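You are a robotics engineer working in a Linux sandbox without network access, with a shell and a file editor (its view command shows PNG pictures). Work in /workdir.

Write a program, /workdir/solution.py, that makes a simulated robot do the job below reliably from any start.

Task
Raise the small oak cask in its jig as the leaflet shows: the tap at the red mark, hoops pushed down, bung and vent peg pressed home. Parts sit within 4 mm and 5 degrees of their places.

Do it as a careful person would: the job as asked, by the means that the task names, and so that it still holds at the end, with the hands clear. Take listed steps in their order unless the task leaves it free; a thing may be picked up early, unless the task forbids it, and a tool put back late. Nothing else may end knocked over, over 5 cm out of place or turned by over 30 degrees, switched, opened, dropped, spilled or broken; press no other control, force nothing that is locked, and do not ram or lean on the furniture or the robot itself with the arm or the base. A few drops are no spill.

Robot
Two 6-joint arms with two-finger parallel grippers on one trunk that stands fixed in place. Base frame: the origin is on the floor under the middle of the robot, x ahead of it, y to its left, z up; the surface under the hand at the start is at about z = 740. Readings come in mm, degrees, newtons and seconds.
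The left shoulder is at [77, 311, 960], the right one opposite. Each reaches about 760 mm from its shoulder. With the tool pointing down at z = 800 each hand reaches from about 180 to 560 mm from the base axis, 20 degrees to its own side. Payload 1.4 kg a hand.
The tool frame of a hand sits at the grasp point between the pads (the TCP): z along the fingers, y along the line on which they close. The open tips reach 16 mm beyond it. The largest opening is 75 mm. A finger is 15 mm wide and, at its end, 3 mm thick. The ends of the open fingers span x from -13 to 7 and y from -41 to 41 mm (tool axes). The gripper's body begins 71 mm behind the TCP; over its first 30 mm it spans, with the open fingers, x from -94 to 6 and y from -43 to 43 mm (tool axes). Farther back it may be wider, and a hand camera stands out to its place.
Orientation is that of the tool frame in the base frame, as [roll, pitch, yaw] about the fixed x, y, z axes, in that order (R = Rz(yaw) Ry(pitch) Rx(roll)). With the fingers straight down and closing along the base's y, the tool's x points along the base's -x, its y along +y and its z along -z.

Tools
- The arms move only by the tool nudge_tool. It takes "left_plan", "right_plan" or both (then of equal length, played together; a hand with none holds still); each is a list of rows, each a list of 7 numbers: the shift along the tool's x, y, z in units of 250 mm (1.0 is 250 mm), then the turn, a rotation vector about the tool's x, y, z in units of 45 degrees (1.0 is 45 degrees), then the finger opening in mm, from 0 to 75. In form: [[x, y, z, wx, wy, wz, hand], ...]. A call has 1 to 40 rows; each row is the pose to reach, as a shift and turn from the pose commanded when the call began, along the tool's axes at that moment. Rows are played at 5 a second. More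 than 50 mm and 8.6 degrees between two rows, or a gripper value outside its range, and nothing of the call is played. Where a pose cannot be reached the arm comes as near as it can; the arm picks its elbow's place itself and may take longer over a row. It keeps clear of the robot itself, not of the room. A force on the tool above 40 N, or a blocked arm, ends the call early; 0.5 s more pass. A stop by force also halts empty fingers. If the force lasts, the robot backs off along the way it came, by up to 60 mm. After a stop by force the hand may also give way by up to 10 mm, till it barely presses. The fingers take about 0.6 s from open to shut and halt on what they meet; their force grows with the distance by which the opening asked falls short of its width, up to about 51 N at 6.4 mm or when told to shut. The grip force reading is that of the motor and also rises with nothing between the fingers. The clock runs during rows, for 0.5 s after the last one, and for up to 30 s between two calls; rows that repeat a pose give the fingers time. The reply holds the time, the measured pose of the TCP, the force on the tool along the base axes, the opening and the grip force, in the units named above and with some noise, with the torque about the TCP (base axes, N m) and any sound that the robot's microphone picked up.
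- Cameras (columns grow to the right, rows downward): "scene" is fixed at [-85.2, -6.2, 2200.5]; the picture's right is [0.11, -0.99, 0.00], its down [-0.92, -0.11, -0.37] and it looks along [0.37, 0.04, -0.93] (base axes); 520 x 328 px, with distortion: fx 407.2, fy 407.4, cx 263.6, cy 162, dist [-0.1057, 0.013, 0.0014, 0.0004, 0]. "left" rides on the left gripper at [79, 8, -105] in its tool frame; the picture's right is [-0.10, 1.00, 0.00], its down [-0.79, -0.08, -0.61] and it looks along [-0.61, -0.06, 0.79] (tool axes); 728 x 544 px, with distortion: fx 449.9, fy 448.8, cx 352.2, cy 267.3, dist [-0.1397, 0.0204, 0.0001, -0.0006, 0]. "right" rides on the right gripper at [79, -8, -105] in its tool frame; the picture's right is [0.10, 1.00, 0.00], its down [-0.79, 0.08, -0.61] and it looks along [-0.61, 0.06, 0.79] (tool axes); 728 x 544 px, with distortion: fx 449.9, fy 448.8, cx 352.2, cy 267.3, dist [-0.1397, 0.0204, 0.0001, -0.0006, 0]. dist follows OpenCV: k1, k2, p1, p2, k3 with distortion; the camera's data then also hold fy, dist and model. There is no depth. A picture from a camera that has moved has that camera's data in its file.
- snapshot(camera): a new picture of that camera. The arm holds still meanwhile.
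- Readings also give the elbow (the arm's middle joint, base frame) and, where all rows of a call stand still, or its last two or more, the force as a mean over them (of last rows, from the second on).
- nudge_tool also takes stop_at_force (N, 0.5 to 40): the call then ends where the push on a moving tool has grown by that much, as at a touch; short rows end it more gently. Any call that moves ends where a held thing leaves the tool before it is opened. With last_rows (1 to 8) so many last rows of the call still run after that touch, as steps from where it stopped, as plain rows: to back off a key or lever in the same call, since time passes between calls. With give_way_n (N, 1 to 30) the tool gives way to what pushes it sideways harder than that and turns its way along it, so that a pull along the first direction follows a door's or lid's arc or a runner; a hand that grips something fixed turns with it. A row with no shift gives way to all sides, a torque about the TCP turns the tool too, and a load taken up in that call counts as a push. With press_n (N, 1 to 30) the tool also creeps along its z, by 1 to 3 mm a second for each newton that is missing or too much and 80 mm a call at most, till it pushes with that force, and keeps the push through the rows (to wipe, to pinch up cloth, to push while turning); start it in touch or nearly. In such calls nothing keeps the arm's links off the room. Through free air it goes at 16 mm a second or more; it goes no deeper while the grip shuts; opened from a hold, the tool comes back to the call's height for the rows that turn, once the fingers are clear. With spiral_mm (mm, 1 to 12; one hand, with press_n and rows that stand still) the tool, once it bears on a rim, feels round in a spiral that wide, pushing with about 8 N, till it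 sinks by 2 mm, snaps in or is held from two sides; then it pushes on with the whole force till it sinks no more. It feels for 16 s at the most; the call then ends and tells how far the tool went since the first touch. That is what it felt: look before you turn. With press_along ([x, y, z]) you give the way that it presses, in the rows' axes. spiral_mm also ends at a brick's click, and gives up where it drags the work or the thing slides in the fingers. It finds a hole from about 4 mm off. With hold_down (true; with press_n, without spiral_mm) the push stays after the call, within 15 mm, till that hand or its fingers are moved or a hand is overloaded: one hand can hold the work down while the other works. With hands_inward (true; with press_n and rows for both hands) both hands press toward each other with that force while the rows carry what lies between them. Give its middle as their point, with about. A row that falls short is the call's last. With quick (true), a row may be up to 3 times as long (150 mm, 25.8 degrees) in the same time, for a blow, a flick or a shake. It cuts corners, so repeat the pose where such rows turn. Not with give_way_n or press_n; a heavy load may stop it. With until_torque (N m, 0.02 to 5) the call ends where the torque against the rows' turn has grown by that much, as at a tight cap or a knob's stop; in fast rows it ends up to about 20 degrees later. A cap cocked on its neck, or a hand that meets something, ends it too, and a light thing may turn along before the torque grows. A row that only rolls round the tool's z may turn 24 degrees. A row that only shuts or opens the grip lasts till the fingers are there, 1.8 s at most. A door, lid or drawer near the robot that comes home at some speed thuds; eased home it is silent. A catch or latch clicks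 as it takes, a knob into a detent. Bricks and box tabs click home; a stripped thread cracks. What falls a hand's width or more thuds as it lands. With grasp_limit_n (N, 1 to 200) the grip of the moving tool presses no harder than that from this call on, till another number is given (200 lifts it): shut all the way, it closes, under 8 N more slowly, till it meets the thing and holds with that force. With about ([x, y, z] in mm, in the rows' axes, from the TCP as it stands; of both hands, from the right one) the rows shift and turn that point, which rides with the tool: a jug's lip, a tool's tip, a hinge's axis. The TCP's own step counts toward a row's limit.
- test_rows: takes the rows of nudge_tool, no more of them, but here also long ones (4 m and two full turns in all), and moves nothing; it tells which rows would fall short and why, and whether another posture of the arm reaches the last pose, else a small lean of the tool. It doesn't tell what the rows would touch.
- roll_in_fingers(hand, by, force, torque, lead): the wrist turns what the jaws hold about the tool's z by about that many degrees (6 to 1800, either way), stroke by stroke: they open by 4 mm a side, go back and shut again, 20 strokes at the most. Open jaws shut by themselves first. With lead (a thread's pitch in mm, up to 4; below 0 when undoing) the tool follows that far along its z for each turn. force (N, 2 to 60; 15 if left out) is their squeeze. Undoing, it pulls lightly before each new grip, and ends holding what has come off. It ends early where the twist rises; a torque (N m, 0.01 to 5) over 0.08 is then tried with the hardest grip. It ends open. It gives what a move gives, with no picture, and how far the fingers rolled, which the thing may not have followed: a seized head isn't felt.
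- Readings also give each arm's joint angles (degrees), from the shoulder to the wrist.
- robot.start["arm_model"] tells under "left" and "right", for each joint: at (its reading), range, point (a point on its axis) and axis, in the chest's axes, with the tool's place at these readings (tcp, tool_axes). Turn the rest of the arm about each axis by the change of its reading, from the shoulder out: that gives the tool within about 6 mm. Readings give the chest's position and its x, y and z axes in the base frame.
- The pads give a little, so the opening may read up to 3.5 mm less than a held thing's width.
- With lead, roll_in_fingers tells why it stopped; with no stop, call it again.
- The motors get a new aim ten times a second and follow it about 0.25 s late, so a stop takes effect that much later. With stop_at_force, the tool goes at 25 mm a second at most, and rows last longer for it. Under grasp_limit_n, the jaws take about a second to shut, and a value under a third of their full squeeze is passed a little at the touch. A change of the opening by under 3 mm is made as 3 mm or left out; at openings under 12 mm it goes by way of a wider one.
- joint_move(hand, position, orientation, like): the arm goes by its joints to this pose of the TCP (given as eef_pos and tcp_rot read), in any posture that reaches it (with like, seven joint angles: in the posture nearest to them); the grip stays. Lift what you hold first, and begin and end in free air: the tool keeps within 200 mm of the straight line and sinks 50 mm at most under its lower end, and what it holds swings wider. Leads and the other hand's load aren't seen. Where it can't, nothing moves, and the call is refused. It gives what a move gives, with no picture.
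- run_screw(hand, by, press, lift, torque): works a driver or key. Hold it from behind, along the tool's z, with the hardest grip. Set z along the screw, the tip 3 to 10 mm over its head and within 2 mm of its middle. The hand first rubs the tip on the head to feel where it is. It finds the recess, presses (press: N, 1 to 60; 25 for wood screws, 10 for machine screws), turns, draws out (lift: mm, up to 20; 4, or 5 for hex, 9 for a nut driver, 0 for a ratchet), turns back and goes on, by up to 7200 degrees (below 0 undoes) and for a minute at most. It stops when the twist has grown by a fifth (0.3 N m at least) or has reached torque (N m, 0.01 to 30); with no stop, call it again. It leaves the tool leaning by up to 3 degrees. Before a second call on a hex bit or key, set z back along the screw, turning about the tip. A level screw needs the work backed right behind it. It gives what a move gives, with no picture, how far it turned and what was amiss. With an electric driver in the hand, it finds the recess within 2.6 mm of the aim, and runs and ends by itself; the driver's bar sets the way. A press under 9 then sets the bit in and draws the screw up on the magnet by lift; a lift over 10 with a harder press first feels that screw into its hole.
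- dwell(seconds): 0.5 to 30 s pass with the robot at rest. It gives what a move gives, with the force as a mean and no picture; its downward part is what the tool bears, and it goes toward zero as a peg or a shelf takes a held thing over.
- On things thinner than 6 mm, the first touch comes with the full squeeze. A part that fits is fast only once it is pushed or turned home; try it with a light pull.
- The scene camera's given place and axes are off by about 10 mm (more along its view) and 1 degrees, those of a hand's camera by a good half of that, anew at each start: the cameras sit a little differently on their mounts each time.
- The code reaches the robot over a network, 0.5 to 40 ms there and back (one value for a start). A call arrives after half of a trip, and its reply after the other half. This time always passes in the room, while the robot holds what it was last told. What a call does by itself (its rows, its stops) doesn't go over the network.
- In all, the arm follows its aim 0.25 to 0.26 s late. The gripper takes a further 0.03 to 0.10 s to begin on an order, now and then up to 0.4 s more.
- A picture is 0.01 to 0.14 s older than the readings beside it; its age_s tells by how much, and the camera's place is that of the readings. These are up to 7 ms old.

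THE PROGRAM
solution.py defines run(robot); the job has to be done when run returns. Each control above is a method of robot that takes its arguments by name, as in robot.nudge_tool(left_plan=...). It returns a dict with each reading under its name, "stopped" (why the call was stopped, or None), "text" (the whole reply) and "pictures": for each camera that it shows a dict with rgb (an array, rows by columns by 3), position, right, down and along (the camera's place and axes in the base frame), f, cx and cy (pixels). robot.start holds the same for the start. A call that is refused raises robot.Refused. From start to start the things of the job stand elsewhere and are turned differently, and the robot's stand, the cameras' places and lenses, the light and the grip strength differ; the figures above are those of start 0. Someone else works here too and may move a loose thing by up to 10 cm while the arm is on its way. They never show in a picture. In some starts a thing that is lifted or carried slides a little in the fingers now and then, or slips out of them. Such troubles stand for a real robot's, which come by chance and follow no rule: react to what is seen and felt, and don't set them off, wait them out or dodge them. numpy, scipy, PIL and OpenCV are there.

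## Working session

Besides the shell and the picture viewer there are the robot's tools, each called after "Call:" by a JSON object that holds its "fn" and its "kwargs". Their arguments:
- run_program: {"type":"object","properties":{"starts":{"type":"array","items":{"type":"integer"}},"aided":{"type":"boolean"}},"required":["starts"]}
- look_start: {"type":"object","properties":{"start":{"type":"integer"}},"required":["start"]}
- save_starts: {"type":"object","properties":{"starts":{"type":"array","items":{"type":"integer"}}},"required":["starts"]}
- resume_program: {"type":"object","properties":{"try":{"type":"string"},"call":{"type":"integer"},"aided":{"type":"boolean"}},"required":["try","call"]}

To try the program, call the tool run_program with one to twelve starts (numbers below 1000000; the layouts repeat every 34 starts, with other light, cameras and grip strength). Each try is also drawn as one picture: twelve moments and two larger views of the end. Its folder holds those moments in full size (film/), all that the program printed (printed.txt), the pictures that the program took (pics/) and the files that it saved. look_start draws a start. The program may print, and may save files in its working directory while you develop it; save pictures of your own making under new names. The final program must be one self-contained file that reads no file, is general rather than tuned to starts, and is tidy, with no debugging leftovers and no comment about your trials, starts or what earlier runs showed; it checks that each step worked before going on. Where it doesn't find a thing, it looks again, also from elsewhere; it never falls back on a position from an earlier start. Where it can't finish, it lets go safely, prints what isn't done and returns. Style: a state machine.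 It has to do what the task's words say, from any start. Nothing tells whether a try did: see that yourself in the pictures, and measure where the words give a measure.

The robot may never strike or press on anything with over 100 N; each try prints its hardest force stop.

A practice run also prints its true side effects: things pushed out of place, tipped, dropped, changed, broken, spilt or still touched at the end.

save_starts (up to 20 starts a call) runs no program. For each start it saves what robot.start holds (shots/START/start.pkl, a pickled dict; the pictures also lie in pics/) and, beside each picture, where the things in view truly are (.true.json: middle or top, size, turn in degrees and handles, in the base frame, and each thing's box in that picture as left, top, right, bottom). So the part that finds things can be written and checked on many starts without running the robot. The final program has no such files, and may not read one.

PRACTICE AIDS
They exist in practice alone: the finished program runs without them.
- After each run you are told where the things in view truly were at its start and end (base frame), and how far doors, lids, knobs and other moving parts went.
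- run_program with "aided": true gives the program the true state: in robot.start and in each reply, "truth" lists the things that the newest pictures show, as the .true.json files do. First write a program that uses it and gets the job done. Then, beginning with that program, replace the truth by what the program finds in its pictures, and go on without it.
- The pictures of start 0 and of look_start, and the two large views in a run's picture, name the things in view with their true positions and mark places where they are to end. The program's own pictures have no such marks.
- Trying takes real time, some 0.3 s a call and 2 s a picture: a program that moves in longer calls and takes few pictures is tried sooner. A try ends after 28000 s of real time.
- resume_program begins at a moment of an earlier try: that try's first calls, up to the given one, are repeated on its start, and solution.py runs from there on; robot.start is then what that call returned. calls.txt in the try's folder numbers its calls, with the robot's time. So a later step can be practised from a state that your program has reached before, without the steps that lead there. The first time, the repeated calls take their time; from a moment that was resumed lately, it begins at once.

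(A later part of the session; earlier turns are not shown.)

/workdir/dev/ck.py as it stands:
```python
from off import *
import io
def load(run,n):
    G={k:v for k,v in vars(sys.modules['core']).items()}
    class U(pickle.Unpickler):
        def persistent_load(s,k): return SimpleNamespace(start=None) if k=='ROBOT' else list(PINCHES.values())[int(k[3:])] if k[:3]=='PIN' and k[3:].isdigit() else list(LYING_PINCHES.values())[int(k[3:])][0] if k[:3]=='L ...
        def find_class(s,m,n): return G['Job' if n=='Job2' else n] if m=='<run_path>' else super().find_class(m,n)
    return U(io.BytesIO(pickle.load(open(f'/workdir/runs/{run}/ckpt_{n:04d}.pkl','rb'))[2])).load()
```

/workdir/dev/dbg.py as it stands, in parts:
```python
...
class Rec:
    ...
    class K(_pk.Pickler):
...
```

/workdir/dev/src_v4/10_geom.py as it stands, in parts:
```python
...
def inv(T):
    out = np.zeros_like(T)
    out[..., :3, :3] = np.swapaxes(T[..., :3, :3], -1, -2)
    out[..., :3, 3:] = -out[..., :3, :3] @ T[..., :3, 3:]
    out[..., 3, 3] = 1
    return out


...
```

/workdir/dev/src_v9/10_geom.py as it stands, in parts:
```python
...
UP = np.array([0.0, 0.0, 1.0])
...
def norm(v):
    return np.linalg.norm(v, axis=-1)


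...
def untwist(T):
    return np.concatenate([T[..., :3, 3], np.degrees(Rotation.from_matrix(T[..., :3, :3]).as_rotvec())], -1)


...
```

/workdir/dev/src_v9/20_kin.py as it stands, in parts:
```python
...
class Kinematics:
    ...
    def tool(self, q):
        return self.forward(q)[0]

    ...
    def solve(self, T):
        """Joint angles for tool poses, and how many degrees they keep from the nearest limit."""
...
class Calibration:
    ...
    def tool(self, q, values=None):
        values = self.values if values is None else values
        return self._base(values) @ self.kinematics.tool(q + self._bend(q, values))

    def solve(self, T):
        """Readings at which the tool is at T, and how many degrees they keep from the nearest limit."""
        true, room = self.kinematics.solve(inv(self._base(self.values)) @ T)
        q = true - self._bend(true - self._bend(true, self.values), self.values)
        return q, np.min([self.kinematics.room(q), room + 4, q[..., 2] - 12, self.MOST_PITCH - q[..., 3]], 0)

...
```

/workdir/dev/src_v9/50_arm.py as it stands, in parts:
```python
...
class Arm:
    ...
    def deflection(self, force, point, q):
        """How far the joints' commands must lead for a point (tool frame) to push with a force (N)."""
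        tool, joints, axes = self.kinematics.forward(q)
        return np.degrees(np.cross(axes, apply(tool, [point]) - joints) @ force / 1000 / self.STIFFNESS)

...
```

```bash
cd /workdir; grep -h -E "thrust" runs/04[4-9]_*/log.txt runs/05*/log.txt | grep -v REPLY | sed -E 's/^\[([0-9]+) [0-9]+s [0-9]+s\] +/\1 /; s/array//g; s/ +/ /g' | awk '{print $3, $(NF-3), $(NF-4)}' | head -0; for r in runs/04[6-9]_* runs/05*; do echo "$r: $(grep -E "thrust|REPLY.*(blocked|snap)|not come free" $r/log.txt | sed -E 's/^\[([0-9]+) [0-9]+s [0-9]+s\] +//; s/REPLY.*row ([0-9]+).*blocked.*snap.*/B\1+S/; s/REPLY.*row ([0-9]+).*blocked.*/B\1/; s/REPLY.*snap.*/S/; s/thrust -([0-9]+).00 \(array\(\[ *([-0-9.]+), *([-0-9.]+), *([-0-9.]+) *\].*/\1:\4/; s/.*come free.*/STUCK/' | head -30 | tr '\n' ' ')"; done
```

```text
runs/046_start0: 
runs/046_start5: 
runs/047_start0: 15:164.8 S 24:161.2 15:184.1 24:182.7 B15 31:174.6 B16 37:104.1 
runs/047_start5: 15:164.6 S 24:161.9 thrust -15.00 (array([  1. ,  -1.6, 180.4]), array([-0.3,  0. ]), -10.2) False [1.4 0.7 3. ] S 24:176.6 
runs/048_start34: 15:164.9 S 24:161.5 S thrust -15.00 (array([ -1. ,  -1.2, 177. ]), array([0. , 0.3]), 20.1) True [-1.   0.6  0.1] 
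runs/048_start41: thrust -15.00 (array([  0.4,  -0. , 165.6]), array([-0.1, -0.1]), 39.9) False [0.5 1.7 2.8] S thrust -24.00 (array([  0. ,  -1.9, 161. ]), array([0.4, 0.3]), 39.9) True [-1.  -0.4 -0.9] 
runs/048_start47: 15:165. S 24:160.8 15:180.4 S 24:175.3 
runs/048_start55: 
runs/049_start0: 
runs/050_start37: 
runs/050_start38: B40 
runs/050_start40: 
runs/050_start42: 
runs/050_start46: 
runs/050_start51: 15:165.4 S 24:161.7 15:177.5 S 24:174. 
runs/050_start52: 
runs/050_start64: 15:165.9 thrust -15.00 (array([ -1. ,  -0.4, 165. ]), array([0.3, 0.1]), -9.9) False [-1.6 -1.9  1.1] S 24:161.6 S thrust -15.00 (array([ -1. ,  -1. , 176.5]), array([0.4, 0.3]), 20.3) True [-0.3  0.5  1.7] 
runs/051_start42: 
runs/052_start54: 15:166.9 15:166.4 24:165.3 B10 31:162. B13+S 37:158.2 STUCK 15:162.8 24:162.3 31:161. B9 37:160.8 STUCK 15:164.1 24:163.7 thrust -31.00 (array([ -1. ,  -0.4, 162.4]), array([0.6, 0.7]), 39.5) False [-0.3  0.8  2.8] B9 37:161.1 STUCK 15:165.2 thrust -24.00 (array([  1.2,  -2. , 164.7]), array([-0. ,  1.5]), 39.1) False [-0.2  1.   3.9] thrust -31.00 (array([  1.2,  -1. , 163.5]), array([-0.1,  0.7]), 39.2) False [-1.8  0.7  1.3] B9 37:161.9 STUCK 15:161.1 24:160.6 31:160.2 B9 
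runs/052_start61: STUCK 15:165.4 S 24:161.4 15:181.5 thrust -15.00 (array([  0. ,  -1.2, 181. ]), array([-0.2, -0.3]), 20.1) False [2.  1.7 2.4] 24:178.9 B10 thrust -31.00 (array([  1. ,   4.1, 176.9]), array([-0.8, -0.9]), 20.5) False [-4.2 -3.1  2.8] B12+S thrust -37.00 (array([ -0.2,   4. , 173.2]), array([-0.9, -0.9]), 20.7) True [-4.7 -4.1  4.5] STUCK 15:180.2 thrust -24.00 (array([ -4.4,   2. , 179.8]), array([ 0.5, -1. ]), 9.5) False [-0.3 -0.8  6. ] B11 31:177.9 B3 
runs/052_start71: 15:166.9 15:165.3 S 24:161.8 15:181.1 15:180.1 S 24:175.6 
runs/052_start72: 15:165.1 S thrust -24.00 (array([  1. ,   0.5, 161.1]), array([-0.1, -0.2]), -0.0) True [-0.5  0.3  1.1] 15:179.8 S 24:174.3 
runs/052_start74: 15:163.2 24:162.2 B10 31:160.2 B13+S thrust -37.00 (array([  1. ,   1.1, 157.3]), array([-1.1, -0.3]), 40.0) True [-4.1 -3.   4.4] STUCK 15:161.9 24:161.4 31:161.7 B9 37:162.6 15:160.7 thrust -15.00 (array([ -0. ,   0.3, 160. ]), array([-0. , -0.2]), 49.8) False [ 0.4 -0.5  0.4] 24:159.5 31:159.2 B9 37:158.6 STUCK 15:163.8 24:163.5 31:163.3 B9 37:162.8 STUCK 15:165.1 24:164.9 B10 31:164.5 B10 
runs/052_start76: 
runs/052_start80: thrust -15.00 (array([  0. ,  -2.8, 167. ]), array([0.5, 0.4]), 29.9) False [-2.9 -3.2 -2.7] thrust -15.00 (array([  2. ,   0.2, 166.5]), array([-0.3, -0.4]), 30.0) False [0.5 0.2 2.9] S thrust -24.00 (array([ -0. ,  -2.6, 162.7]), array([0.2, 0.1]), 29.9) True [-0.5 -1.6 -0.8] 15:180.7 15:179.7 S 24:175.4 
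runs/052_start85: 15:164.2 S 24:159. 
runs/052_start86: 15:166.3 15:164.9 S 24:161.3 S 15:175.6 
runs/052_start89: 15:164.3 S 24:162.4 grep: runs/049_start0/log.txt: No such file or directory
```

```bash
cd /workdir/dev; cat > t59.py <<'E'
from ck import *
import glob
run,a,b=sys.argv[1],int(sys.argv[2]),int(sys.argv[3]); d='/workdir/runs/'+run
n=int(sorted(glob.glob(d+'/ckpt*'))[-1][-8:-4]); cell=load(run,n).cell
fits,log,_=pickle.load(open(d+'/fits.pkl','rb')); on=False
np.set_printoptions(precision=1,suppress=True,linewidth=200)
for e in log:
    if e[0]=='ease':
        on=a<=e[1]<=b
        if on:
            f=lambda q:cell.arms[e[2]].calibration.tool(q)[:3,3]
            print(e[1],e[2],'from',f(e[3]),'want',f(e[4])-f(e[3]),'got',f(e[5])-f(e[3]),'cmd',f(e[6])-f(e[3]),e[7],e[8],'dq',e[5]-e[3],'wq',e[4]-e[3],'F',e[12])
    elif on:
        f=lambda q:cell.arms[e[1]].calibration.tool(q)[:3,3]
        print('  play',e[1],'want',f(e[2][-1]),'got',f(e[3]))
E
python t59.py 052_start61 886 901; python t59.py 052_start74 1150 1215 | tail -30; grep -n -E "thrust|come free" /workdir/runs/052_start74/log.txt | head -8 | cut -c1-100
```

```text
886 right from [522.8  80.5 974.2] want [-0.9 -1.1 -0.2] got [-1.5 -0.6 -2.7] cmd [-1.8 -1.4  1.1] peg None dq [-0.1 -0.1  0.6 -0.1 -0.5  0. ] wq [-0.1 -0.3  0.5 -0.1 -0.3 -0. ] F [-1.3 -0.6 -1.4]
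887 right from [521.3  79.8 971.5] want [ 0.6 -0.5 -3.5] got [ 1.3 -0.1 -3.9] cmd [-2.7 -3.3 -8.4] peg [ 0.   0.  -0.8] dq [-0.1 -0.4  2.  -2.1  0.1 -0. ] wq [-0.  -0.3  1.4 -1.4  0.2 -0. ] F [-1.8 -0.4 -0.1]
888 right from [522.6  79.8 967.6] want [-0.7 -0.4  0.4] got [-1.2 -1.4 -0.5] cmd [-4.  -3.3 -4.5] peg [-0.  -0.  -0.8] dq [-0.   0.2 -0.6  1.1 -0.1  0. ] wq [ 0.1  0.1 -0.5  0.8  0.2 -0. ] F [-1.5 -1.4 -1.7]
889 right from [521.4  78.4 967. ] want [ 0.5  1.  -0.1] got [-0.5  0.1 -2.2] cmd [-14.2 -12.1 -32.3] peg [ 0.  0. -4.] dq [ 0.1 -0.   0.5 -0.3  0.1 -0. ] wq [ 0.1 -0.1  0.3 -0.6  0.2 -0. ] F [-0.4 -0.3  3.3]
896 right from [521.2  82.5 953.8] want [-0. -0. -0.] got [-1.5 -0.8  1.8] cmd [-0.7 -0.5  2.2] None None dq [ 0.   0.  -0.7  1.2  0.  -0.2] wq [ 0.  0. -0.  0.  0.  0.] F [3.3 3.  2.8]
898 right from [513.8  75.6 948.5] want [ 5.9  6.2 24. ] got [-7.9 -1.6 -0.6] cmd [ 5.2  5.7 26.2] None None dq [ 0.3  1.4 -4.   5.8 -0.4  0.2] wq [ 0.1 -0.  -4.1  1.6  0.   0. ] F [-1.6 -2.1 -0.3]
900 right from [507.1  73.2 948.7] want [12.7  8.6 23.8] got [-0.5  1.8 -1.8] cmd [12.   8.1 26. ] None None dq [ 0.1  0.6 -0.8  0.5 -0.2 -0.2] wq [-0.  -1.4 -0.  -4.3  0.4 -0.1] F [-0.4 -0.4 -1.1]
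  play right want [506.6  75.2 972. ] got [496.8  67.6 955.9]
  play right want [ 309.9 -385.9  991.6] got [ 305.4 -389.7 1010.2]
  play left want [308.6 379.4 992.1] got [310.3 378.1 994.1]
  play left want [ 537.2  139.2 1023.8] got [ 537.9  139.7 1024.2]
  play left want [405.4 197.  989.8] got [406.6 196.4 988.6]
  play left want [ 370.7   63.1 1021.1] got [ 372.    62.3 1020.4]
  play left want [308.6 379.4 992.1] got [308.9 378.7 992.8]
  play right want [ 309.9 -385.9  991.6] got [ 304.8 -390.5 1011.7]
  play left want [483.3 103.3 996.1] got [484.8 104.6 993.3]
  play left want [490.1 109.7 990.5] got [490.5 109.4 990.5]
  play left want [518.6  87.4 989.7] got [519.8  86.4 989.5]
1154 left from [537.7  94.5 949.6] want [ 1.1 -0.2 -2.8] got [ 1.7 -0.7 -3.9] cmd [ 4.2 -1.4  1.3] head None dq [ 0.1  0.9 -0.6  0.1  0.2  0. ] wq [ 0.1  0.5 -0.1 -0.2  0.2 -0. ] F [-0.1  0.7 -1.4]
1159 left from [539.4  93.6 945.7] want [ 2.7  0.1 -3.3] got [ 3.5  1.5 -4.2] cmd [ 5.8 -1.1  1.7] head None dq [  0.5  -2.9   7.9 -10.    0.4  -0.3] wq [  0.2  -3.1   8.2 -10.4   0.1  -0.4] F [ 2.4 -0.2 -1.3]
1160 left from [542.9  95.1 941.5] want [-0.7 -1.4 -9. ] got [-0.5 -2.7 -8.3] cmd [ 1.5 -2.8 -5.1] head [ 0.  -0.  -0.2] dq [-0.4  0.3  1.8 -2.5 -0.5 -0.4] wq [-0.3  0.3  1.8 -2.4 -0.3 -0.1] F [ 1.8 -1.7 -0.3]
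1161 left from [542.4  92.4 933.1] want [-4.8  3.1 -2.8] got [-6.5  3.3 -5.1] cmd [-6.3  3.5 -2.8] head [-0.6  0.3 -0.3] dq [ 0.1 -0.9  2.2 -0.7  0.1  0. ] wq [ 0.1 -0.9  1.9 -0.8  0.2  0.3] F [ 0.2 -0.7 -0.8]
1162 left from [535.9  95.7 928. ] want [ 3.2 -0.8  0.9] got [ 0.  -0.6 -3.1] cmd [-0.2  0.4 -2.3] head [-0.5  0.2 -0.8] dq [ 0.   2.7 -5.4  6.5  0.3  0.1] wq [ 0.1  2.7 -5.9  6.4  0.3  0.2] F [ 1.1  0.4 -2. ]
1163 left from [535.9  95.1 924.9] want [ 3.9 -0.4 -3.8] got [ 1.7 -0.4 -4.4] cmd [ 1.1  0.5 -8.5] head [ 0.   0.  -1.5] dq [ 0.   1.4 -1.6  1.4 -0.   0.1] wq [ 0.1  1.6 -2.   1.2  0.1  0.1] F [ 0.1  0.  -0.2]
1164 left from [537.6  94.7 920.4] want [ 2.2 -0.1  0.7] got [ 0.7 -0.7 -0.5] cmd [ -6.4   3.5 -13.3] head [ 0.  0. -3.] dq [ 0.   0.4 -0.7  0.5  0.2 -0.1] wq [ 0.1  0.2 -0.3 -0.2  0.1  0. ] F [ 0.2 -0.4  3.3]
1165 left from [538.3  94.  919.9] want [1.5 0.6 1.2] got [ 0.4 -0.5  1.2] cmd [ 2.4 -0.1  2.8] head [ 0.   0.  -0.5] dq [-0.1 -0.3  0.5 -0.8 -0.3 -0.3] wq [ 0.1 -0.2  0.3 -0.7 -0.1  0.1] F [-1.6  0.8 -1.5]
1166 left from [538.8  93.5 921.1] want [ 0. -0.  0.] got [-0.5 -0.6 -0. ] cmd [ 0.7 -0.7  1.3] None None dq [-0.2 -0.1  0.2 -0.2 -0.3 -0.3] wq [-0. -0.  0. -0. -0. -0.] F [1.3 0.1 0.4]
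1168 left from [538.2  92.9 921.1] want [-0.1 -0.  16. ] got [-1.8 -0.6 10.9] cmd [ 0.6 -0.7 17.3] None None dq [-0.2 -0.7 -1.5  2.3 -0.3 -0.2] wq [ 0.  -0.7 -2.6  3.3  0.   0. ] F [-2.5  2.  -0.9]
  play left want [536.2  92.3 946. ] got [536.1  91.5 941.8]
  play right want [ 519.4 -412.9  810. ] got [ 520.1 -411.6  809.8]
1178 right from [ 520.2 -411.7  809.7] want [  1.1  -1.3 -10.9] got [  2.8  -1.7 -11. ] cmd [ 3.9 -1.4 -7.9] None None dq [-0.1  2.4 -0.6 -1.7 -0.   0.2] wq [-0.1  2.2 -0.3 -1.7 -0.1 -0.1] F [-1.6  0.9 -0.4]
1181 right from [ 523.2 -413.1  798.9] want [ -1.9   0.4 -14.8] got [  0.6  -0.4 -12.9] cmd [  0.4   0.5 -11.9] None None dq [-0.   2.5  0.  -2.5  0.  -0.1] wq [-0.   2.5  0.6 -2.8 -0.1 -0.1] F [ 1.5 -0.1  0.6]
1182 right from [ 523.8 -413.5  786. ] want [-2.5  0.8 -1.9] got [-2.8  1.6 -0.6] cmd [-1.1  1.2  0.4] None None dq [ 0.1 -0.3  0.7 -0.2 -0.1 -0. ] wq [-0.  -0.   0.6 -0.3 -0.1 -0.1] F [-0.2 -0.2 -0.3]
1184 right from [ 521.1 -412.   785.5] want [-0.1  0.2 24. ] got [-1.9 -0.1 18.3] cmd [ 1.9  0.2 26.6] bung None dq [-0.  -3.6 -0.7  5.2  0.1  0.1] wq [-0.  -4.4 -0.5  4.9 -0.  -0. ] F [ 1.9  0.4 -1.3]
  play right want [ 519.2 -412.1  809.8] got [ 519.  -412.   808.6]
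  play left want [ 322.3  388.3 1002.9] got [ 323.9  388.9 1007.6]
  play right want [539.8  85.4 977. ] got [540.5  86.4 979.5]
  play left want [477.1 205.5 982.2] got [478.8 206.1 983.1]
1193 right from [540.9  86.1 980. ] want [ -3.1   1.2 -18.2] got [ -2.6   1.6 -17.2] cmd [ -2.7   2.2 -14.8] bung None dq [-0.2 -1.   6.2 -5.9 -1.5  1.6] wq [-0.3 -1.   6.2 -5.7 -1.6  1.5] F [ 0.3 -0.2  0.1]
1198 right from [538.5  87.4 962.7] want [ 0.5 -0.7 -8.5] got [ 1.1 -1.  -5.5] cmd [ 0.7  0.3 -5.4] bung None dq [-0.1  0.7 -0.4  0.4  0.1 -0.4] wq [-0.   0.9 -0.1  0.1  0.1 -0.3] F [1.7 1.1 0.1]
1199 right from [539.6  86.4 957.1] want [-0.6  0.3 -2.9] got [ 0.  -0.4 -7.1] cmd [-0.6  1.4 -0.8] bung None dq [-0.1  0.9 -0.6  0.6 -0.1  0.1] wq [ 0.   0.1  0.3 -0.3 -0.1  0.1] F [ 1.1  1.1 -0.2]
1200 right from [539.7  86.  950.1] want [-0.6  0.8  4.1] got [-2.3 -1.1  1.5] cmd [-0.8  2.1  7.4] bung None dq [ 0.  -1.1  1.8 -1.1 -0.1  0. ] wq [ 0.1 -0.8  0.9 -0.9  0.1  0. ] F [-0.1  0.5 -0.7]
1205 right from [537.4  84.9 951.6] want [0.2 0.8 5.1] got [0.3 0.5 7.2] cmd [0.2 2.5 8.5] bung None dq [ 0.2 -1.3  1.4 -1.7  0.6 -0.4] wq [ 0.2 -1.1  1.5 -1.8  0.6 -0.3] F [ 0.4  0.2 -0.2]
1206 right from [537.7  85.4 958.8] want [-0.1  0.3 -2.1] got [-0.4  1.1 -1. ] cmd [-0.1  2.1  0.6] bung None dq [ 0.1  0.3 -0.5  0.4  0.   0.2] wq [ 0.   0.2  0.1 -0.2 -0.   0. ] F [-0.5 -0.5  0.3]
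1207 right from [537.2  86.5 957.8] want [ 0.3 -0.8 -1.1] got [-1.4 -1.8 -3.5] cmd [0.5 0.7 1.4] bung None dq [-0.1 -0.4  1.5 -0.9 -0.  -0.1] wq [-0.1 -0.2  0.6 -0.6 -0.  -0.2] F [-1.1 -0.5 -0.5]
1208 right from [535.9  84.7 954.3] want [ 1.7  1.2 -3.6] got [-0.6  0.4 -7. ] cmd [-0.3  0.6 -8.3] bung [ 0.   0.  -0.8] dq [ 0.1  0.4  0.8 -0.8 -0.  -0.1] wq [-0.   0.4  0.2 -0.9  0.  -0.1] F [-0.8 -1.4 -1.2]
1209 right from [535.3  85.  947.4] want [2.3 0.9 2.4] got [ 0.1 -0.5 -2.5] cmd [-11.   -9.6 -30.8] bung [ 0.  0. -4.] dq [ 0.1  0.1  0.3 -0.2  0.3 -0.2] wq [-0.1  0.1 -0.4 -0.3  0.   0. ] F [0.2 0.3 3.8]
1215 right from [538.1  87.2 935.9] want [ 0. -0.  0.] got [-0.9 -1.6  1.4] cmd [0.2 1.4 1.8] None None dq [ 0.   0.2 -1.2  2.   0.2 -0.2] wq [ 0. -0.  0. -0.  0.  0.] F [-0.2  0.5  1.7]
967:[1211 2544s 242s]   thrust -15.00 (array([ -0.9,  -2.2, 163.2]), array([-0. ,  0.4]), 40.0) Fals
968:[1212 2548s 242s]   thrust -24.00 (array([ -0.7,  -1.1, 162.2]), array([-0.2,  0.3]), 40.0) Fals
970:[1213 2551s 242s]   thrust -31.00 (array([  2.4,   1.4, 160.2]), array([-1.4, -0.5]), 40.1) Fals
972:[1214 2554s 242s]   thrust -37.00 (array([  1. ,   1.1, 157.3]), array([-1.1, -0.3]), 40.0) True
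973:[1219 2562s 242s] TROUBLE press 1 Trouble('the right fingers do not come free')
991:[1251 2646s 247s]   thrust -15.00 (array([  1.4,   2.3, 161.9]), array([-0.4, -0.6]), 41.3) Fals
992:[1252 2650s 247s]   thrust -24.00 (array([  1.4,   2.3, 161.4]), array([-0.4, -0.5]), 41.4) Fals
993:[1253 2654s 247s]   thrust -31.00 (array([  1.1,   1.3, 161.7]), array([-0.2, -0.5]), 41.4) Fals
```

```bash
cd /workdir/dev; cat > t60.py <<'E'
from ck import *
import glob
np.set_printoptions(precision=1,suppress=True,linewidth=200)
for run in sys.argv[1:]:
    d='/workdir/runs/'+run
    n=int(sorted(glob.glob(d+'/ckpt*'))[-1][-8:-4]); cell=load(run,n).cell
    B=[int(l[1:].split()[0]) for l in open(d+'/log.txt') if 'REPLY' in l and 'blocked' in l]
    fits,log,_=pickle.load(open(d+'/fits.pkl','rb'))
    for k,e in enumerate(log):
        if e[0]=='ease' and e[1]-1 in B and e[7] is None:
            arm=cell.arms[e[2]]; K=arm.kinematics; q0=e[3]
            plays=[x for x in log[k:k+14] if x[0]=='play' and x[1]==e[2]]
            p=next((x for x in plays if norm(K.tool(x[3])[:3,3]-K.tool(q0)[:3,3])>100),None)
            if p is None: continue
            D=K.tool(p[3])@inv(K.tool(p[2][-1])); T=D@K.tool(q0); q=K.solve(T)[0]
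            print(run,e[1],e[2],'q0',q0,'true cmd - measured: xyz',T[:3,3]-K.tool(q0)[:3,3],'rot',untwist(inv(K.tool(q0))@T)[3:],'dq',q-q0,'defl(10N)',arm.deflection(-10*UP,(0,0,10),q0),'F',e[12])
E
python t60.py 052_start61 052_start74 052_start54 047_start0
```

```text
052_start61 896 right q0 [39.5 41.3 50.4 36.  -2.3  2.2] true cmd - measured: xyz [-14.2  -3.  -21.7] rot [-0.5  5.  -0.2] dq [ 0.6  1.1  0.   3.8 -0.3 -0.1] defl(10N) [ 0.   4.3  3.   9.8  0.3 -0.1] F [3.3 3.  2.8]
052_start74 1215 right q0 [38.1 41.8 57.7 27.6 -2.6  4.6] true cmd - measured: xyz [ -7.   -6.2 -11.4] rot [ 0.9  4.1 -1.2] dq [ 0.3  1.  -1.8  5.   0.8 -1.2] defl(10N) [ 0.   4.3  3.   9.9  0.4 -0.2] F [-0.2  0.5  1.7]
052_start74 1349 left q0 [-23.9  34.2  61.2  49.1  -2.4  -5.8] true cmd - measured: xyz [-7.4  4.2 -4.1] rot [-0.9  2.6  0.9] dq [-0.2  0.5 -0.9  3.1 -0.8  0.6] defl(10N) [0.  3.6 2.6 6.3 0.1 0.1] F [-1.1 -0.8 -0.9]
052_start74 1390 left q0 [-23.7  30.4  69.4  40.6  -2.6  -6. ] true cmd - measured: xyz [-4.2  3.7 -1.8] rot [-1.   1.7  1.1] dq [-0.2  0.3 -0.9  2.4 -0.9  0.8] defl(10N) [0.  3.6 2.7 7.2 0.2 0.1] F [-1.  -0.3  1.4]
052_start74 1432 left q0 [-23.6  30.3  69.2  41.   -2.3  -5.8] true cmd - measured: xyz [-2.1  6.3 -3.8] rot [-1.3  2.1  0.9] dq [ 0.1  0.9 -1.5  2.8 -1.1  0.9] defl(10N) [0.  3.6 2.7 7.2 0.1 0.1] F [-1.4  0.8  1. ]
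052_start74 1474 left q0 [-22.3  35.   59.6  51.2   3.8   2.5] true cmd - measured: xyz [-2.4  8.  -0.2] rot [-1.5  1.6  0.5] dq [ 0.2  0.1 -0.7  2.1 -1.5  0.7] defl(10N) [ 0.   3.6  2.5  6.  -0.5  0.1] F [ 0.3 -0.7  3.1]
052_start54 886 right q0 [41.2 42.6 53.3 29.5  1.1  0.4] true cmd - measured: xyz [-15.9  -2.3 -16.9] rot [-1.1  5.1 -0.6] dq [ 0.7  0.8 -0.9  5.2 -0.6 -0.1] defl(10N) [ 0.   4.4  3.1 10.2 -0.1  0. ] F [-0.7  0.1  1.1]
052_start54 925 left q0 [-23.5  33.2  62.8  47.    0.2  -5. ] true cmd - measured: xyz [-12.    3.  -17.2] rot [-0.3  3.9  0.6] dq [-0.3  1.1  0.7  2.2 -0.2  0.4] defl(10N) [ 0.   3.7  2.6  6.6 -0.2  0.1] F [-1.7 -0.1  3. ]
052_start54 965 left q0 [-23.6  33.3  62.6  47.4  -0.4  -5.2] true cmd - measured: xyz [-11.5   0.6 -12.8] rot [0.1 3.4 0.7] dq [-0.4  0.8  0.4  2.2  0.2  0.4] defl(10N) [ 0.   3.7  2.6  6.6 -0.1  0.1] F [-0.9  1.4  3.9]
052_start54 1007 left q0 [-23.7  33.2  62.8  46.6  -0.5  -4.7] true cmd - measured: xyz [-11.3   0.3 -13.9] rot [-0.1  3.5  0.8] dq [-0.5  1.   0.2  2.4 -0.1  0.3] defl(10N) [ 0.   3.7  2.6  6.7 -0.1  0.1] F [-2.2  1.4  2.7]
052_start54 1049 left q0 [-23.8  33.2  63.1  46.9  -0.2  -5.4] true cmd - measured: xyz [1.3 3.1 1. ] rot [-0.6 -0.2 -0. ] dq [ 0.2 -0.2  0.1 -0.1 -0.5  0.1] defl(10N) [ 0.   3.7  2.6  6.6 -0.2  0.1] F [ 1.  -0.4  3.8]
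052_start54 1089 left q0 [-23.8  33.6  62.2  48.   -0.9  -5.2] true cmd - measured: xyz [-10.1   1.8 -11.8] rot [-0.2  3.3  0.5] dq [-0.3  0.9 -0.1  2.5 -0.1  0.2] defl(10N) [ 0.   3.7  2.6  6.5 -0.1  0.1] F [0.1 0.7 3.3]
052_start54 1131 left q0 [-23.9  33.7  62.1  47.9  -1.1  -6.1] true cmd - measured: xyz [ 2.9 -0.7  6.3] rot [-0.2 -0.1  0.2] dq [-0.   0.5 -2.1  1.5 -0.2  0.2] defl(10N) [ 0.   3.7  2.6  6.5 -0.1  0.1] F [-2.2  0.6  2.2]
047_start0 914 right q0 [43.4 32.4 73.  37.1  0.8  4.3] true cmd - measured: xyz [-21.2 -17.1 -18.6] rot [ 0.2  7.9 -1.1] dq [ 0.3  1.2 -0.6  7.3 -0.2 -0.8] defl(10N) [ 0.   3.6  2.6  6.8  0.  -0.1] F [2.5 1.3 2.4]
```

```bash
cd /workdir; for r in runs/04[78]_* runs/05[02]*; do grep -h -E "fit#[0-9]+ locate.*tray.*(peg|bung) |reached (peg|bung)" $r/log.txt | sed -E 's/^\[([0-9]+) [0-9]+s [0-9]+s\] +//; s/fit#[0-9]+ locate \[[^]]*\] tray [^ ]* //; s/ +/ /g; s/\[ /[/g; s/^(peg|bung) ([^ ]*) \[([^ ]+) ([^ ]+) ([^ ]+) .*/\1 \3,\4,\5/; s/reached (peg|bung) (left|right) lean ([0-9]+).*/L\3 |/' | tr '\n' ' '; echo; done | grep . | cut -c1-260; cat runs/0*/log.txt | grep -o "heard: [a-z ,]*" | sort | uniq -c; cat dev/src/60_cell.py dev/src/82_fetch.py
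```

```text
peg 0.74/0.73/20 bung 0.93/0.73/42 [0.9 0.3 -0.7 0.5 0.7 -0. ] [-0.2 0.2 0.2 -0.3 0.4 -0. ] peg 0.79/0.70/21 bung 0.94/0.57/41 [0.4 -0. -0. 0.3 -0.2 -0. ] [-0. 0. 0. 0. -0. -0.] L40 | peg -1.5,-1.,0.7 peg -4.8,-2.4,2. peg -1.7,-0.6,0.6 peg -3.9,-1.5,1.3 L45 | 
peg 0.76/0.74/20 bung 0.94/0.83/42 [0.7 -0.1 -0.5 0.2 0.8 -0. ] [-0.1 0.2 0.1 0. 0. -0. ] peg 0.71/0.68/17 bung 0.93/0.83/40 [0.1 -0.1 -0. 0. 0.1 -0. ] [0. -0.1 -0. 0. -0. 0. ] L40 | peg -1.,-1.8,0.8 peg -3.1,-4.8,2. peg -0.7,-1.1,0.5 peg -2.7,-4.3,1.5 L45 | 
peg 0.68/0.69/20 bung 0.92/0.62/40 [1.2 0.1 -0.7 0.2 0.5 -0. ] [-0.1 0.1 0.1 -0. 0.1 0. ] peg 0.78/0.62/21 bung 0.92/0.60/40 [0.2 -0.1 0. 0.2 -0.2 0. ] [-0. -0. 0. 0.1 -0.1 0. ] L40 | peg -1.4,-1.1,0.8 peg -4.1,-1.9,1.7 peg -1.6,-0.9,0.5 peg -5.2,-2.3,1.5 L45 
peg 0.75/0.70/21 bung 0.94/0.82/41 [1. 0.2 -0.6 0.2 0.7 -0. ] [-0.1 0. 0.1 0. 0. -0. ] peg 0.79/0.69/20 bung 0.94/0.57/40 [0.3 0.1 -0. 0.4 -0.3 -0. ] [-0. 0. 0. 0. 0. -0.] L45 | peg -1.6,-0.5,0.8 peg -4.7,-1.,1.9 peg -1.4,-0.2,0.5 peg -3.8,-0.7,1.1 L45 | 
peg 0.61/0.46/20 bung 0.93/0.83/40 [0.4 1. -1. -0.7 0. -0. ] [-0.1 -0.1 0.1 0.1 0.1 0.1] peg 0.60/0.50/21 bung 0.91/0.83/26 [0.1 0.5 -0.1 -0.2 -0. 0. ] [-0. -0. 0. -0. 0. -0.] L40 | peg -0.5,-2.2,0.9 peg -1.8,-4.9,2. peg -0.8,-1.4,0.5 peg -2.3,-3.6,1.4 L40 | 
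peg 0.78/0.64/21 bung 0.93/0.52/38 [0.8 0.3 -0.2 0. 0.4 -0. ] [-0. 0. 0. -0.1 0. 0. ] peg 0.78/0.60/21 bung 0.93/0.52/39 [0.9 0.4 -0.3 0. 0.5 -0. ] [-0. 0. 0. -0.1 0. 0. ] peg 0.68/0.00/13 bung 0.94/0.49/37 [-0.2 -0.1 0.1 0. -0.1 -0. ] [0.1 0. -0. 0.1 0. -0. ]
peg 0.67/0.50/17 bung 0.94/0.46/42 [1. 0.6 -0.7 -0.3 0.1 0. ] [-0.2 -0.2 0.2 0. 0.1 0. ] peg 0.68/0.51/17 bung 0.92/0.52/28 [0.3 -0.2 -0.4 0.7 -0.5 0. ] [0. 0. -0. -0. -0. -0.] peg 0.49/0.52/14 bung 0.92/0.42/30 [-0.1 -0.2 -0. 0.2 -0.2 -0. ] [-0. 0. -0. -0. 0.
peg 0.70/0.66/21 bung 0.93/0.75/41 [0.8 -0. -0.5 -0.1 0.7 0. ] [-0. -0. 0. 0.2 0. 0. ] peg 0.70/0.69/21 bung 0.93/0.59/41 [0.3 -0. -0.1 -0. -0.2 0. ] [-0. -0. 0. 0. 0. 0.] L45 | L35 | L35 | L35 | L35 | L35 | L35 | 
peg 0.72/0.71/21 bung 0.93/0.83/41 [0.9 0.1 -0.7 0.1 1. -0. ] [-0.1 -0. 0.1 0.2 -0. -0. ] peg 0.67/0.67/21 bung 0.93/0.80/40 [0.3 -0. 0. -0.1 0. 0. ] [-0. -0. 0. 0. -0. 0.] L45 | peg -1.7,-1.2,0.7 peg -5.6,-2.8,2.1 peg -1.9,-0.7,0.5 peg -6.2,-2.3,1.5 L50 | L35
peg 0.71/0.71/20 bung 0.92/0.66/41 [1.2 0.3 -0.8 0.6 0.8 -0. ] [-0.1 0. 0.1 0. 0. 0. ] peg 0.83/0.71/20 bung 0.91/0.56/34 [0.2 0. 0. 0.3 -0.3 0. ] [-0. -0. 0. 0.1 -0. 0. ] peg 0.83/0.70/20 bung 0.91/0.58/30 [0.8 0.2 -0.2 0.9 -1. -0. ] [-0. -0. -0. 0.1 -0. 0. ]
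peg 0.67/0.69/21 bung 0.93/0.60/38 [1. 0.7 -0.5 0. 0.4 -0. ] [-0.1 -0.1 0.1 -0. 0. 0. ] peg 0.47/0.67/13 bung 0.94/0.53/37 [-0.5 -0.6 0.4 -0.2 -0.2 0. ] [0.1 0.1 -0. 0. -0. 0. ] L55 | peg -2.2,-1.1,0.7 peg -10.,-5.,2.4 peg -1.1,-0.6,-0.1 peg -3.1,-1.5,0.1 L55 
peg 0.79/0.64/20 bung 0.93/0.77/37 [1.1 0.1 -0.4 0.4 0.5 0. ] [-0.1 0. 0.1 -0. -0. 0. ] peg 0.83/0.60/20 bung 0.93/0.61/38 [-0.2 0.1 0.1 0. 0.1 -0. ] [0. 0. 0. -0. 0. 0.] L50 | L35 | L35 | L40 | L40 | L35 | 
peg 0.78/0.56/21 bung 0.93/0.59/41 [1.3 0.4 -0.8 -0. 0.2 0. ] [-0.3 -0.2 0.3 -0.3 0. -0. ] peg 0.73/0.69/21 bung 0.91/0.44/28 [-0. 0. -0.1 -0. -0.5 -0. ] [0.1 0.1 -0. -0.1 -0. -0. ] peg 0.73/0.68/21 bung 0.91/0.47/28 [0.2 0. -0.1 -0.1 -1.1 -0. ] [0. 0. -0. -0.
peg 0.73/0.69/20 bung 0.94/0.74/39 [0.6 0.1 -0.2 -0.3 0.3 0. ] [-0.1 -0.1 0. -0. 0. 0. ] peg 0.73/0.46/15 bung 0.93/0.63/34 [-0.5 -0.1 0.1 0.1 -0.2 0. ] [0. 0. -0. -0.1 0. 0. ] L55 | peg -2.5,0.5,0.9 peg -6.2,0.8,1.6 peg -2.3,0.,-0.1 peg -4.3,0.1,0.1 L55 | 
peg 0.78/0.38/21 bung 0.94/0.73/38 [0.7 0.1 -0.2 0.2 0.3 -0. ] [-0.1 0. 0. 0.1 -0. 0. ] peg 0.85/0.44/19 bung 0.91/0.59/37 [0.2 -0. -0.1 -0.7 -0.1 -0. ] [-0. 0.1 0. -0. 0.1 0.3] L50 | peg -2.8,-0.9,0.8 peg -6.8,-1.8,1.9 peg -2.4,-0.6,0.5 peg -5.2,-1.5,1.1 L50 
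peg 0.69/0.65/21 bung 0.94/0.55/38 [0.6 0.1 -0.2 -0.4 0.3 -0. ] [-0. -0. 0. 0. 0. 0.] peg 0.64/0.48/15 bung 0.94/0.43/36 [-0.6 -0.1 0.1 0.4 -0.1 -0. ] [0. 0. -0. -0. -0. -0.] peg 0.63/0.48/15 bung 0.91/0.33/26 [-0.2 0.2 0.1 0.7 0.1 -0.1] [0. 0. -0. 0. -0. -0.]
     35 heard: snap
      7 heard: thud
      1 heard: thud, thud, thud


class Cell:
    """The two arms, their cameras, and what is known of the things on the table."""

    def __init__(self, robot):
        self.robot = robot
        self.bodies = {}
        self.jig_free, self.snapped, self.refound = True, False, None
        self.leaflet = Body("leaflet", Shape().box(0, 200, -170, 430, -20, 330, "unknown", False), on_table(738, 0) @ turn(1, 14))
        self.fences = [self.leaflet, fence(0, 1200, -1200, -575, 0, 930), fence(-300, 168, -600, 600, 0, 880),
                       fence(-300, 120, -340, 340, 0, 990), fence(-300, 95, -160, 160, 0, 1700)]
        self.arms = {hand: Arm(self, hand) for hand in HANDS}

    def other(self, arm):
        return self.arms[HANDS[arm.hand == "left"]]

    def nearest(self, spot):
        """The arm whose base is nearer to a spot."""
        return min(self.arms.values(), key=lambda arm: norm(arm.kinematics.base[:2] - spot[:2]))

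    def add(self, name, shape, at):
        self.bodies[name] = Body(name, shape, at)
        return self.bodies[name]

    def staves(self):
        return [body for body in self.bodies.values() if body.shape in (STAVE, TAP_STAVE)]

    def group(self, stand):
        """A stand and all that sits in it."""
        return [body for body in self.bodies.values() if stand is not None and stand in (body, body.stand)]

    @contextmanager
    def without(self, *bodies):
        """Leaves bodies out of the known things for a while."""
        kept = self.bodies
        self.bodies = {name: body for name, body in kept.items() if body not in bodies}
        try:
            yield
        finally:
            self.bodies = kept

    @contextmanager
    def wary(self):
        """Keeps the arms above anything that may stand on the table unknown."""
        self.fences.append(fence(150, 900, -700, 800, 700, 912))
        try:
            yield
        finally:
            self.fences.pop()

    def note(self, reply):
        self.snapped = self.snapped or "snap" in reply["text"].partition("heard")[2]
        for arm in self.arms.values():
            arm.read(reply)
        return reply

    def gaps(self, points, radii, skip=(), floor=TABLE):
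        """Least distance of each set of spheres from the table and the things on it."""
        flat, sizes = points.reshape(-1, 3), np.broadcast_to(radii, points.shape[:-1]).ravel()
        gap = np.minimum(flat[:, 2] - sizes - floor, 80)
        for body in [*self.bodies.values(), *self.fences]:
            if body not in skip:
                box = apply(body.pose, body.shape.corners)
                near = np.flatnonzero(((flat > box.min(0) - 90) & (flat < box.max(0) + 90)).all(1))
                if len(near):
                    gap[near] = np.minimum(gap[near], body.shape.distance(apply(inv(body.pose), flat[near]), sizes[near]))
        return gap.reshape(points.shape[:-1]).min(-1)

    # looking

    def view_of(self, arm, picture):
        view = View(picture, arm.tool() @ arm.calibration.mount(), arm.hand)
        view.q, view.fingers = arm.q.copy(), hand_shape(round(arm.width, 1))
        view.blockers = self.other(arm).bodies()
        view.cover(apply(arm.tool(), view.fingers.corners[:64].reshape(8, 8, 3)))
        return view

    def look(self, arm):
        self.note(self.robot.dwell(seconds=0.5))
        return self.view_of(arm, self.robot.snapshot(camera=arm.hand)["pictures"][arm.hand])

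    def own_hand(self, view):
        return Body("hand", view.fingers, view.pose @ inv(self.arms[view.hand].calibration.mount()))

    def scene(self, view):
        return [*self.bodies.values(), *view.blockers, self.own_hand(view), self.leaflet]

    def renew(self, views):
        """Gives earlier views the camera poses of the present calibration."""
        for view in views:
            calibration = self.arms[view.hand].calibration
            view.pose = calibration.tool(view.q) @ calibration.mount()

    def viewpoints(self, arm, target, distance, elevation, count=6000, row=140):
        """Free postures from which the arm's camera has the target near the given row of its picture."""
        rng = np.random.default_rng(len(self.bodies))
        azimuth = heading(target - arm.kinematics.base) + rng.uniform(-110, 110, count)
        cameras = (shift(*target) @ turn(2, azimuth) @ turn(1, 90 + rng.uniform(*elevation, count))
                   @ shift(0, 0, -rng.uniform(*distance, count)) @ turn(2, rng.uniform(-180, 180, count))
                   @ turn(0, -np.degrees(np.arctan((267 - row) / 450))))
        q, room = arm.solve(cameras @ inv(arm.calibration.mount()))
        q = q[room > 7][:300]
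        return q[arm.gaps(q, skip=[self.other(arm)]) > 22] if len(q) else q

    def visible(self, arm, q, points, skip):
        """For each posture and point, whether the arm's camera would see the point."""
        mount = arm.calibration.mount()
        cameras = arm.tool(q) @ mount
        seen = apply(inv(cameras), points)
        x, y = seen[..., 0] / seen[..., 2], seen[..., 1] / seen[..., 2]
        shown = (seen[..., 2] > 60) & (np.abs(x) < 0.78) & (y > -0.58) & (y < 0.33)
        shown &= np.isinf(hand_shape(round(arm.opening)).cast(mount[:3, 3], unit(seen).reshape(-1, 3) @ mount[:3, :3].T)[0]).reshape(x.shape)
        tall = [body for body in self.bodies.values() if body not in skip and body.shape.half[2] > 20] + self.other(arm).bodies()
        for k, point in enumerate(points):
            shown[:, k] &= cast(tall, point, unit(cameras[:, :3, 3] - point))[0] > norm(seen[:, k])
        return shown

    def park(self, arm):
        """Takes the arm out of the other's way, to its own side."""
        side = 1 if arm.hand == "left" else -1
        arm.local = np.eye(4)
        arm.travel(np.r_[18.0 * side, arm.FOLDED], opening=None if arm.held else 75)

    # calibration

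    def sight_fingers(self, view):
        calibration = self.arms[view.hand].calibration
        hand, kept = self.own_hand(view), view.pose
        view.pose = hand.pose @ calibration.nominal
        loose = Loose(view, 1.3 * calibration.SIGMA[6:12])
        result = fit([view], [hand], lambda view: [hand, *self.bodies.values()], [loose], [loose])[hand]
        if result.share > 0.6:
            calibration.mounts.append((inv(hand.pose) @ view.pose, weight_of(loose.covariance, [0.2] * 3 + [0.1] * 3)))
        view.pose = kept

    def sight_jig(self, view):
        """Finds the jig in a view without trusting the camera's pose; returns where it appears to stand."""
        calibration = self.arms[view.hand].calibration
        known = self.bodies.get("jig")
        middle, reach = (known.pose[:2, 3], (70, 70)) if known else ((560, 50), (330, 420))
        yaws = heading(known.pose[:, 0]) + np.arange(-9, 10, 3) if known else np.arange(-180, 180, 6)
        for at, _ in candidates([view], JIG, yaws, middle, reach, 1, step=2.5 if known else 4.0):
            jig = Body("jig", JIG, at)
            sight = apply(inv(at), view.pose[:3, 3])
            line = turn(2, heading(sight)) @ turn(1, np.degrees(np.arccos(unit(sight)[2])))
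            loose = Loose(jig, [5, 5, 18, 3, 3, 3], shift(0, 0, 14) @ line)
            others = [body for body in self.bodies.values() if body is not known]
            fit([view], [jig], lambda view: [jig, self.own_hand(view), *view.blockers, *others], [loose], [loose])
            kept, loose = view.pose, Loose(view, [12, 12, 12, 3, 3, 3])
            result = fit([view], [jig], lambda view: [jig, self.own_hand(view), *view.blockers, *others], [loose])[jig]
            seen, view.pose = inv(jig.pose) @ view.pose, kept
            if result.share > 0.7 and result.faint > 0.45 and result.count > 40:
                calibration.sightings.append((view.q, seen, weight_of(loose.covariance, [0.5] * 3 + [0.08] * 3)))
                return at
        return None

    def calibrate(self, arm, distance, count):
        """Looks at the jig from postures that differ as much as they can from those used so far."""
        jig, views = self.bodies["jig"], []
        options = self.viewpoints(arm, jig.pose[:3, 3] + 20 * UP, distance, (40, 88))
        options = options[arm.gaps(options) > 22]
        options = options[self.visible(arm, options, apply(jig.pose, JIG.skin()[:24]), [jig]).mean(1) > 0.75]
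        chosen, spread = [], np.array([0.5, 1, 1, 1.3, 1.3, 0.6])
        used = [q for q, _, _ in arm.calibration.sightings] or [arm.q]
        while len(chosen) < min(count, len(options)):
            chosen.append(options[cdist(options * spread, np.array(used + chosen) * spread).min(1).argmax()])
        while chosen:
            try:
                arm.travel(chosen.pop(int(np.argmin(norm((chosen - arm.q) * arm.LEVER)))))
            except NoWay:
                continue
            views.append(self.look(arm))
            if len(arm.calibration.mounts) < 5:
                self.sight_fingers(views[-1])
            self.sight_jig(views[-1])
            jig.pose = arm.calibration.update(jig.pose, np.array([30, 30, 5]) * self.jig_free)
        return views


# ---------------------------------------------------------------- parts that are hard to get at

def clearance(cell, body, poses):
    """How far a body would keep from all other things at each of some poses."""
    return cell.gaps(apply(poses, body.shape.skin()), 0.0, [body], floor=0)


def square_up(cell, move):
    """Turns the bottom where it lies, by closing the fingers askew on its bar."""
    arm, body = move.arm, move.body
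    reach_for(cell, move)
    arm.shut(16, 17.0)
    turned = arm.tool() @ inv(move.hold)
    body.pose = on_table(*turned[:2, 3], heading(turned[:, 0]), body.pose[2, 3] - TABLE)
    arm.set_opening(40)
    arm.slide(raised(arm.tool(), 30))
    if not locate(cell, [cell.look(arm)], [], body, [6, 6, 1, 0.3, 0.3, 6]):
        raise Trouble("the bottom has not turned as meant")


FINGERTIP = np.array([(x, y, 15.8) for x in (-3.9, 6.3) for y in (-1.6, 1.6)])
FLANK = np.array([1.2, 0.0, 9.0])


def purchases(body, along):
    """Where fingertips that move along a direction meet a part squarely: inside a hoop, else behind its rim or grip."""
    for height in (5, 13):
        eye = np.r_[body.centre()[:2], TABLE + height] - 120 * along * (body.shape not in (IRON, COPPER))
        depth, _, normal = cast([body], eye, along[None])
        if depth[0] < 200 and unit(normal[0, :2]) @ along[:2] < -0.88:
            yield eye + depth[0] * along


def plan_touch(arm, body, wall, way):
    """The cheapest pose from which the closed fingers can push a wall along a way: its cost, itself, and their stroke."""
    toward, lean, roll, slack = grid(heading(wall - arm.kinematics.base) + np.arange(-45, 46, 15), range(12, 67, 3),
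                                     range(0, 360, 15), (11, 22, 36))
    turns = turn(2, toward) @ turn(1, -lean) @ turn(2, roll) @ DOWN
    touching = np.c_[apply(turns, [FLANK])[:, 0, :2], apply(turns, FINGERTIP)[..., 2].min(1)]
    tools = shift(*(wall - touching - slack[:, None] * unit(way)).T) @ turns
    strokes = way + (slack[:, None] - 4) * unit(way)
    costs = (lean / 35) ** 2 + slack / 20 + sum(strain(arm, shift(*(k * strokes).T) @ tools, 30, True)[1] for k in (0, 1))
    for share, skip in ((0, []), (1, [body]), (0.5, [body])):
        able = np.argsort(costs)[:min(1500, np.isfinite(costs).sum())]
        tools, strokes, costs = tools[able], strokes[able], costs[able]
        costs += rate(arm, shift(*(share * strokes).T) @ tools, 0, 30, skip, stretch=True)
    return min(zip(costs, tools, strokes), key=lambda touch: touch[0], default=(np.inf, None, None))


def plan_shove(cell, body):
    """The free way that brings a part nearest to an arm and into open space; with it the arm, its pose and its stroke."""
    ways = np.concatenate([ring(length, 0, 36) for length in (22, 36, 56, 90)])
    gaps = np.array([clearance(cell, body, shift(*(share * ways).T) @ body.pose) for share in np.linspace(0, 1, 5)])
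    ends = (body.centre() + ways)[:, :2]
    far = np.min([norm(ends - arm.kinematics.base[:2]) for arm in cell.arms.values()], 0)
    costs = np.maximum(np.abs(far - 400), 50) + np.maximum(np.abs(ends[:, 1]), 430) - np.minimum(gaps[-1], 50) / 8
    free = np.flatnonzero(gaps.min(0) > np.minimum(gaps[0] - 3, 4))
    for way in ways[free[np.argsort(costs[free])]]:
        for wall in purchases(body, unit(way)):
            touches = {arm: plan_touch(arm, body, wall, way) for arm in cell.arms.values()}
            arm = min(touches, key=lambda arm: touches[arm][0])
            if np.isfinite(touches[arm][0]):
                return way, arm, *touches[arm][1:]
    raise Trouble(f"the fingertips cannot get at the {body.name}")


def shove(cell, body):
    """Moves a part over the table with the closed fingertips."""
    way, arm, tool, stroke = plan_shove(cell, body)
    go(cell, arm, arm.calibration.solve(raised(tool, 30))[0], 0)
    align(cell, cell.look(arm), cell.group(body.stand) or [body], apply(tool, FLANK), 3.0)
    arm.settle(tool, 2.0, FLANK, 2)
    for share in (0, 1):
        arm.ease(raised(tool, share * stroke - 3 * UP), 3.0, share * unit(way) - 1.5 * UP, FLANK, 3, 1.6)
    body.pose = raised(body.pose, way)
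    arm.ease(raised(tool, stroke - 6 * unit(way)), 5.0, fade=0)
    arm.slide(raised(arm.tool(), 30))


def offer(cell, move):
    """Has the other arm, which holds the stave, present it to the move's arm."""
    giver = cell.other(move.arm)
    sight_held(cell, giver, [giver], [], 2.5)
    taking = strain(move.arm, MEETINGS @ move.grasp, move.pinch.lift)
    for hold in (inv(giver.grip), move.lifting.hold):
        posture = meeting(move.arm, move.body, strain(giver, MEETINGS @ hold, 0), taking)
        if posture is not None:
            return go(cell, giver, posture)
    raise Trouble(f"the {move.body.name} cannot be handed over as it is held")


def free_spots(cell, body, attitudes, margin):
    """Poses in which a body would rest on the table in one of some attitudes, with a margin from all else."""
    centred = [pose(T[:3, :3], -T[:3, :3] @ body.shape.middle) for T in attitudes]
    laid = np.array([raised(T, -apply(T, body.shape.corners)[:, 2].min()) for T in centred])
    spots = (on_table(*grid(range(330, 691, 30), range(-390, 511, 30), range(0, 360, 30)))[:, None] @ laid).reshape(-1, 4, 4)
    return spots[clearance(cell, body, spots) > margin]


def lay_down(cell, move, spots):
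    """Puts the held part down on the best of some spots."""
    arm = move.arm
    spot = bring(cell, move, spots)
    arm.ease(spot @ inv(arm.grip), force=-UP, point=apply(arm.grip, move.body.shape.middle))
    let_go(arm, move.pinch)
    move.body.pose = spot


def plan_shift(cell, move):
    """A move that lays a part where another move can take it; None if there is none."""
    for margin in (40, 14):
        spots = free_spots(cell, move.body, [move.body.pose], margin)
        costs = rate(move.arm, spots @ move.grasp, move.pinch.opening, move.pinch.lift, [move.body])
        spots = spots[np.argsort(costs)[:min(150, np.isfinite(costs).sum())]]
        shifting = plan_move(cell, move.body, spots) if len(spots) else None
        if ready(shifting):
            shifting.spots = spots
            return shifting
    return None


def set_aside(cell, move):
    """Lays the held part on a free spot of the table, so that it cannot fall over if that can be done."""
    body = move.body
    lowest = [resting(body.shape, *way) for way in FALLEN.get(body.shape, [(0, 0)])]
    for attitudes, margin in ((lowest, 45), (lowest, 12), ([body.pose], 12)):
        if move.arm.held:
            with suppress(Trouble):
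                return lay_down(cell, move, free_spots(cell, body, attitudes, margin))
    raise Trouble(f"the {body.name} cannot be laid aside")
```

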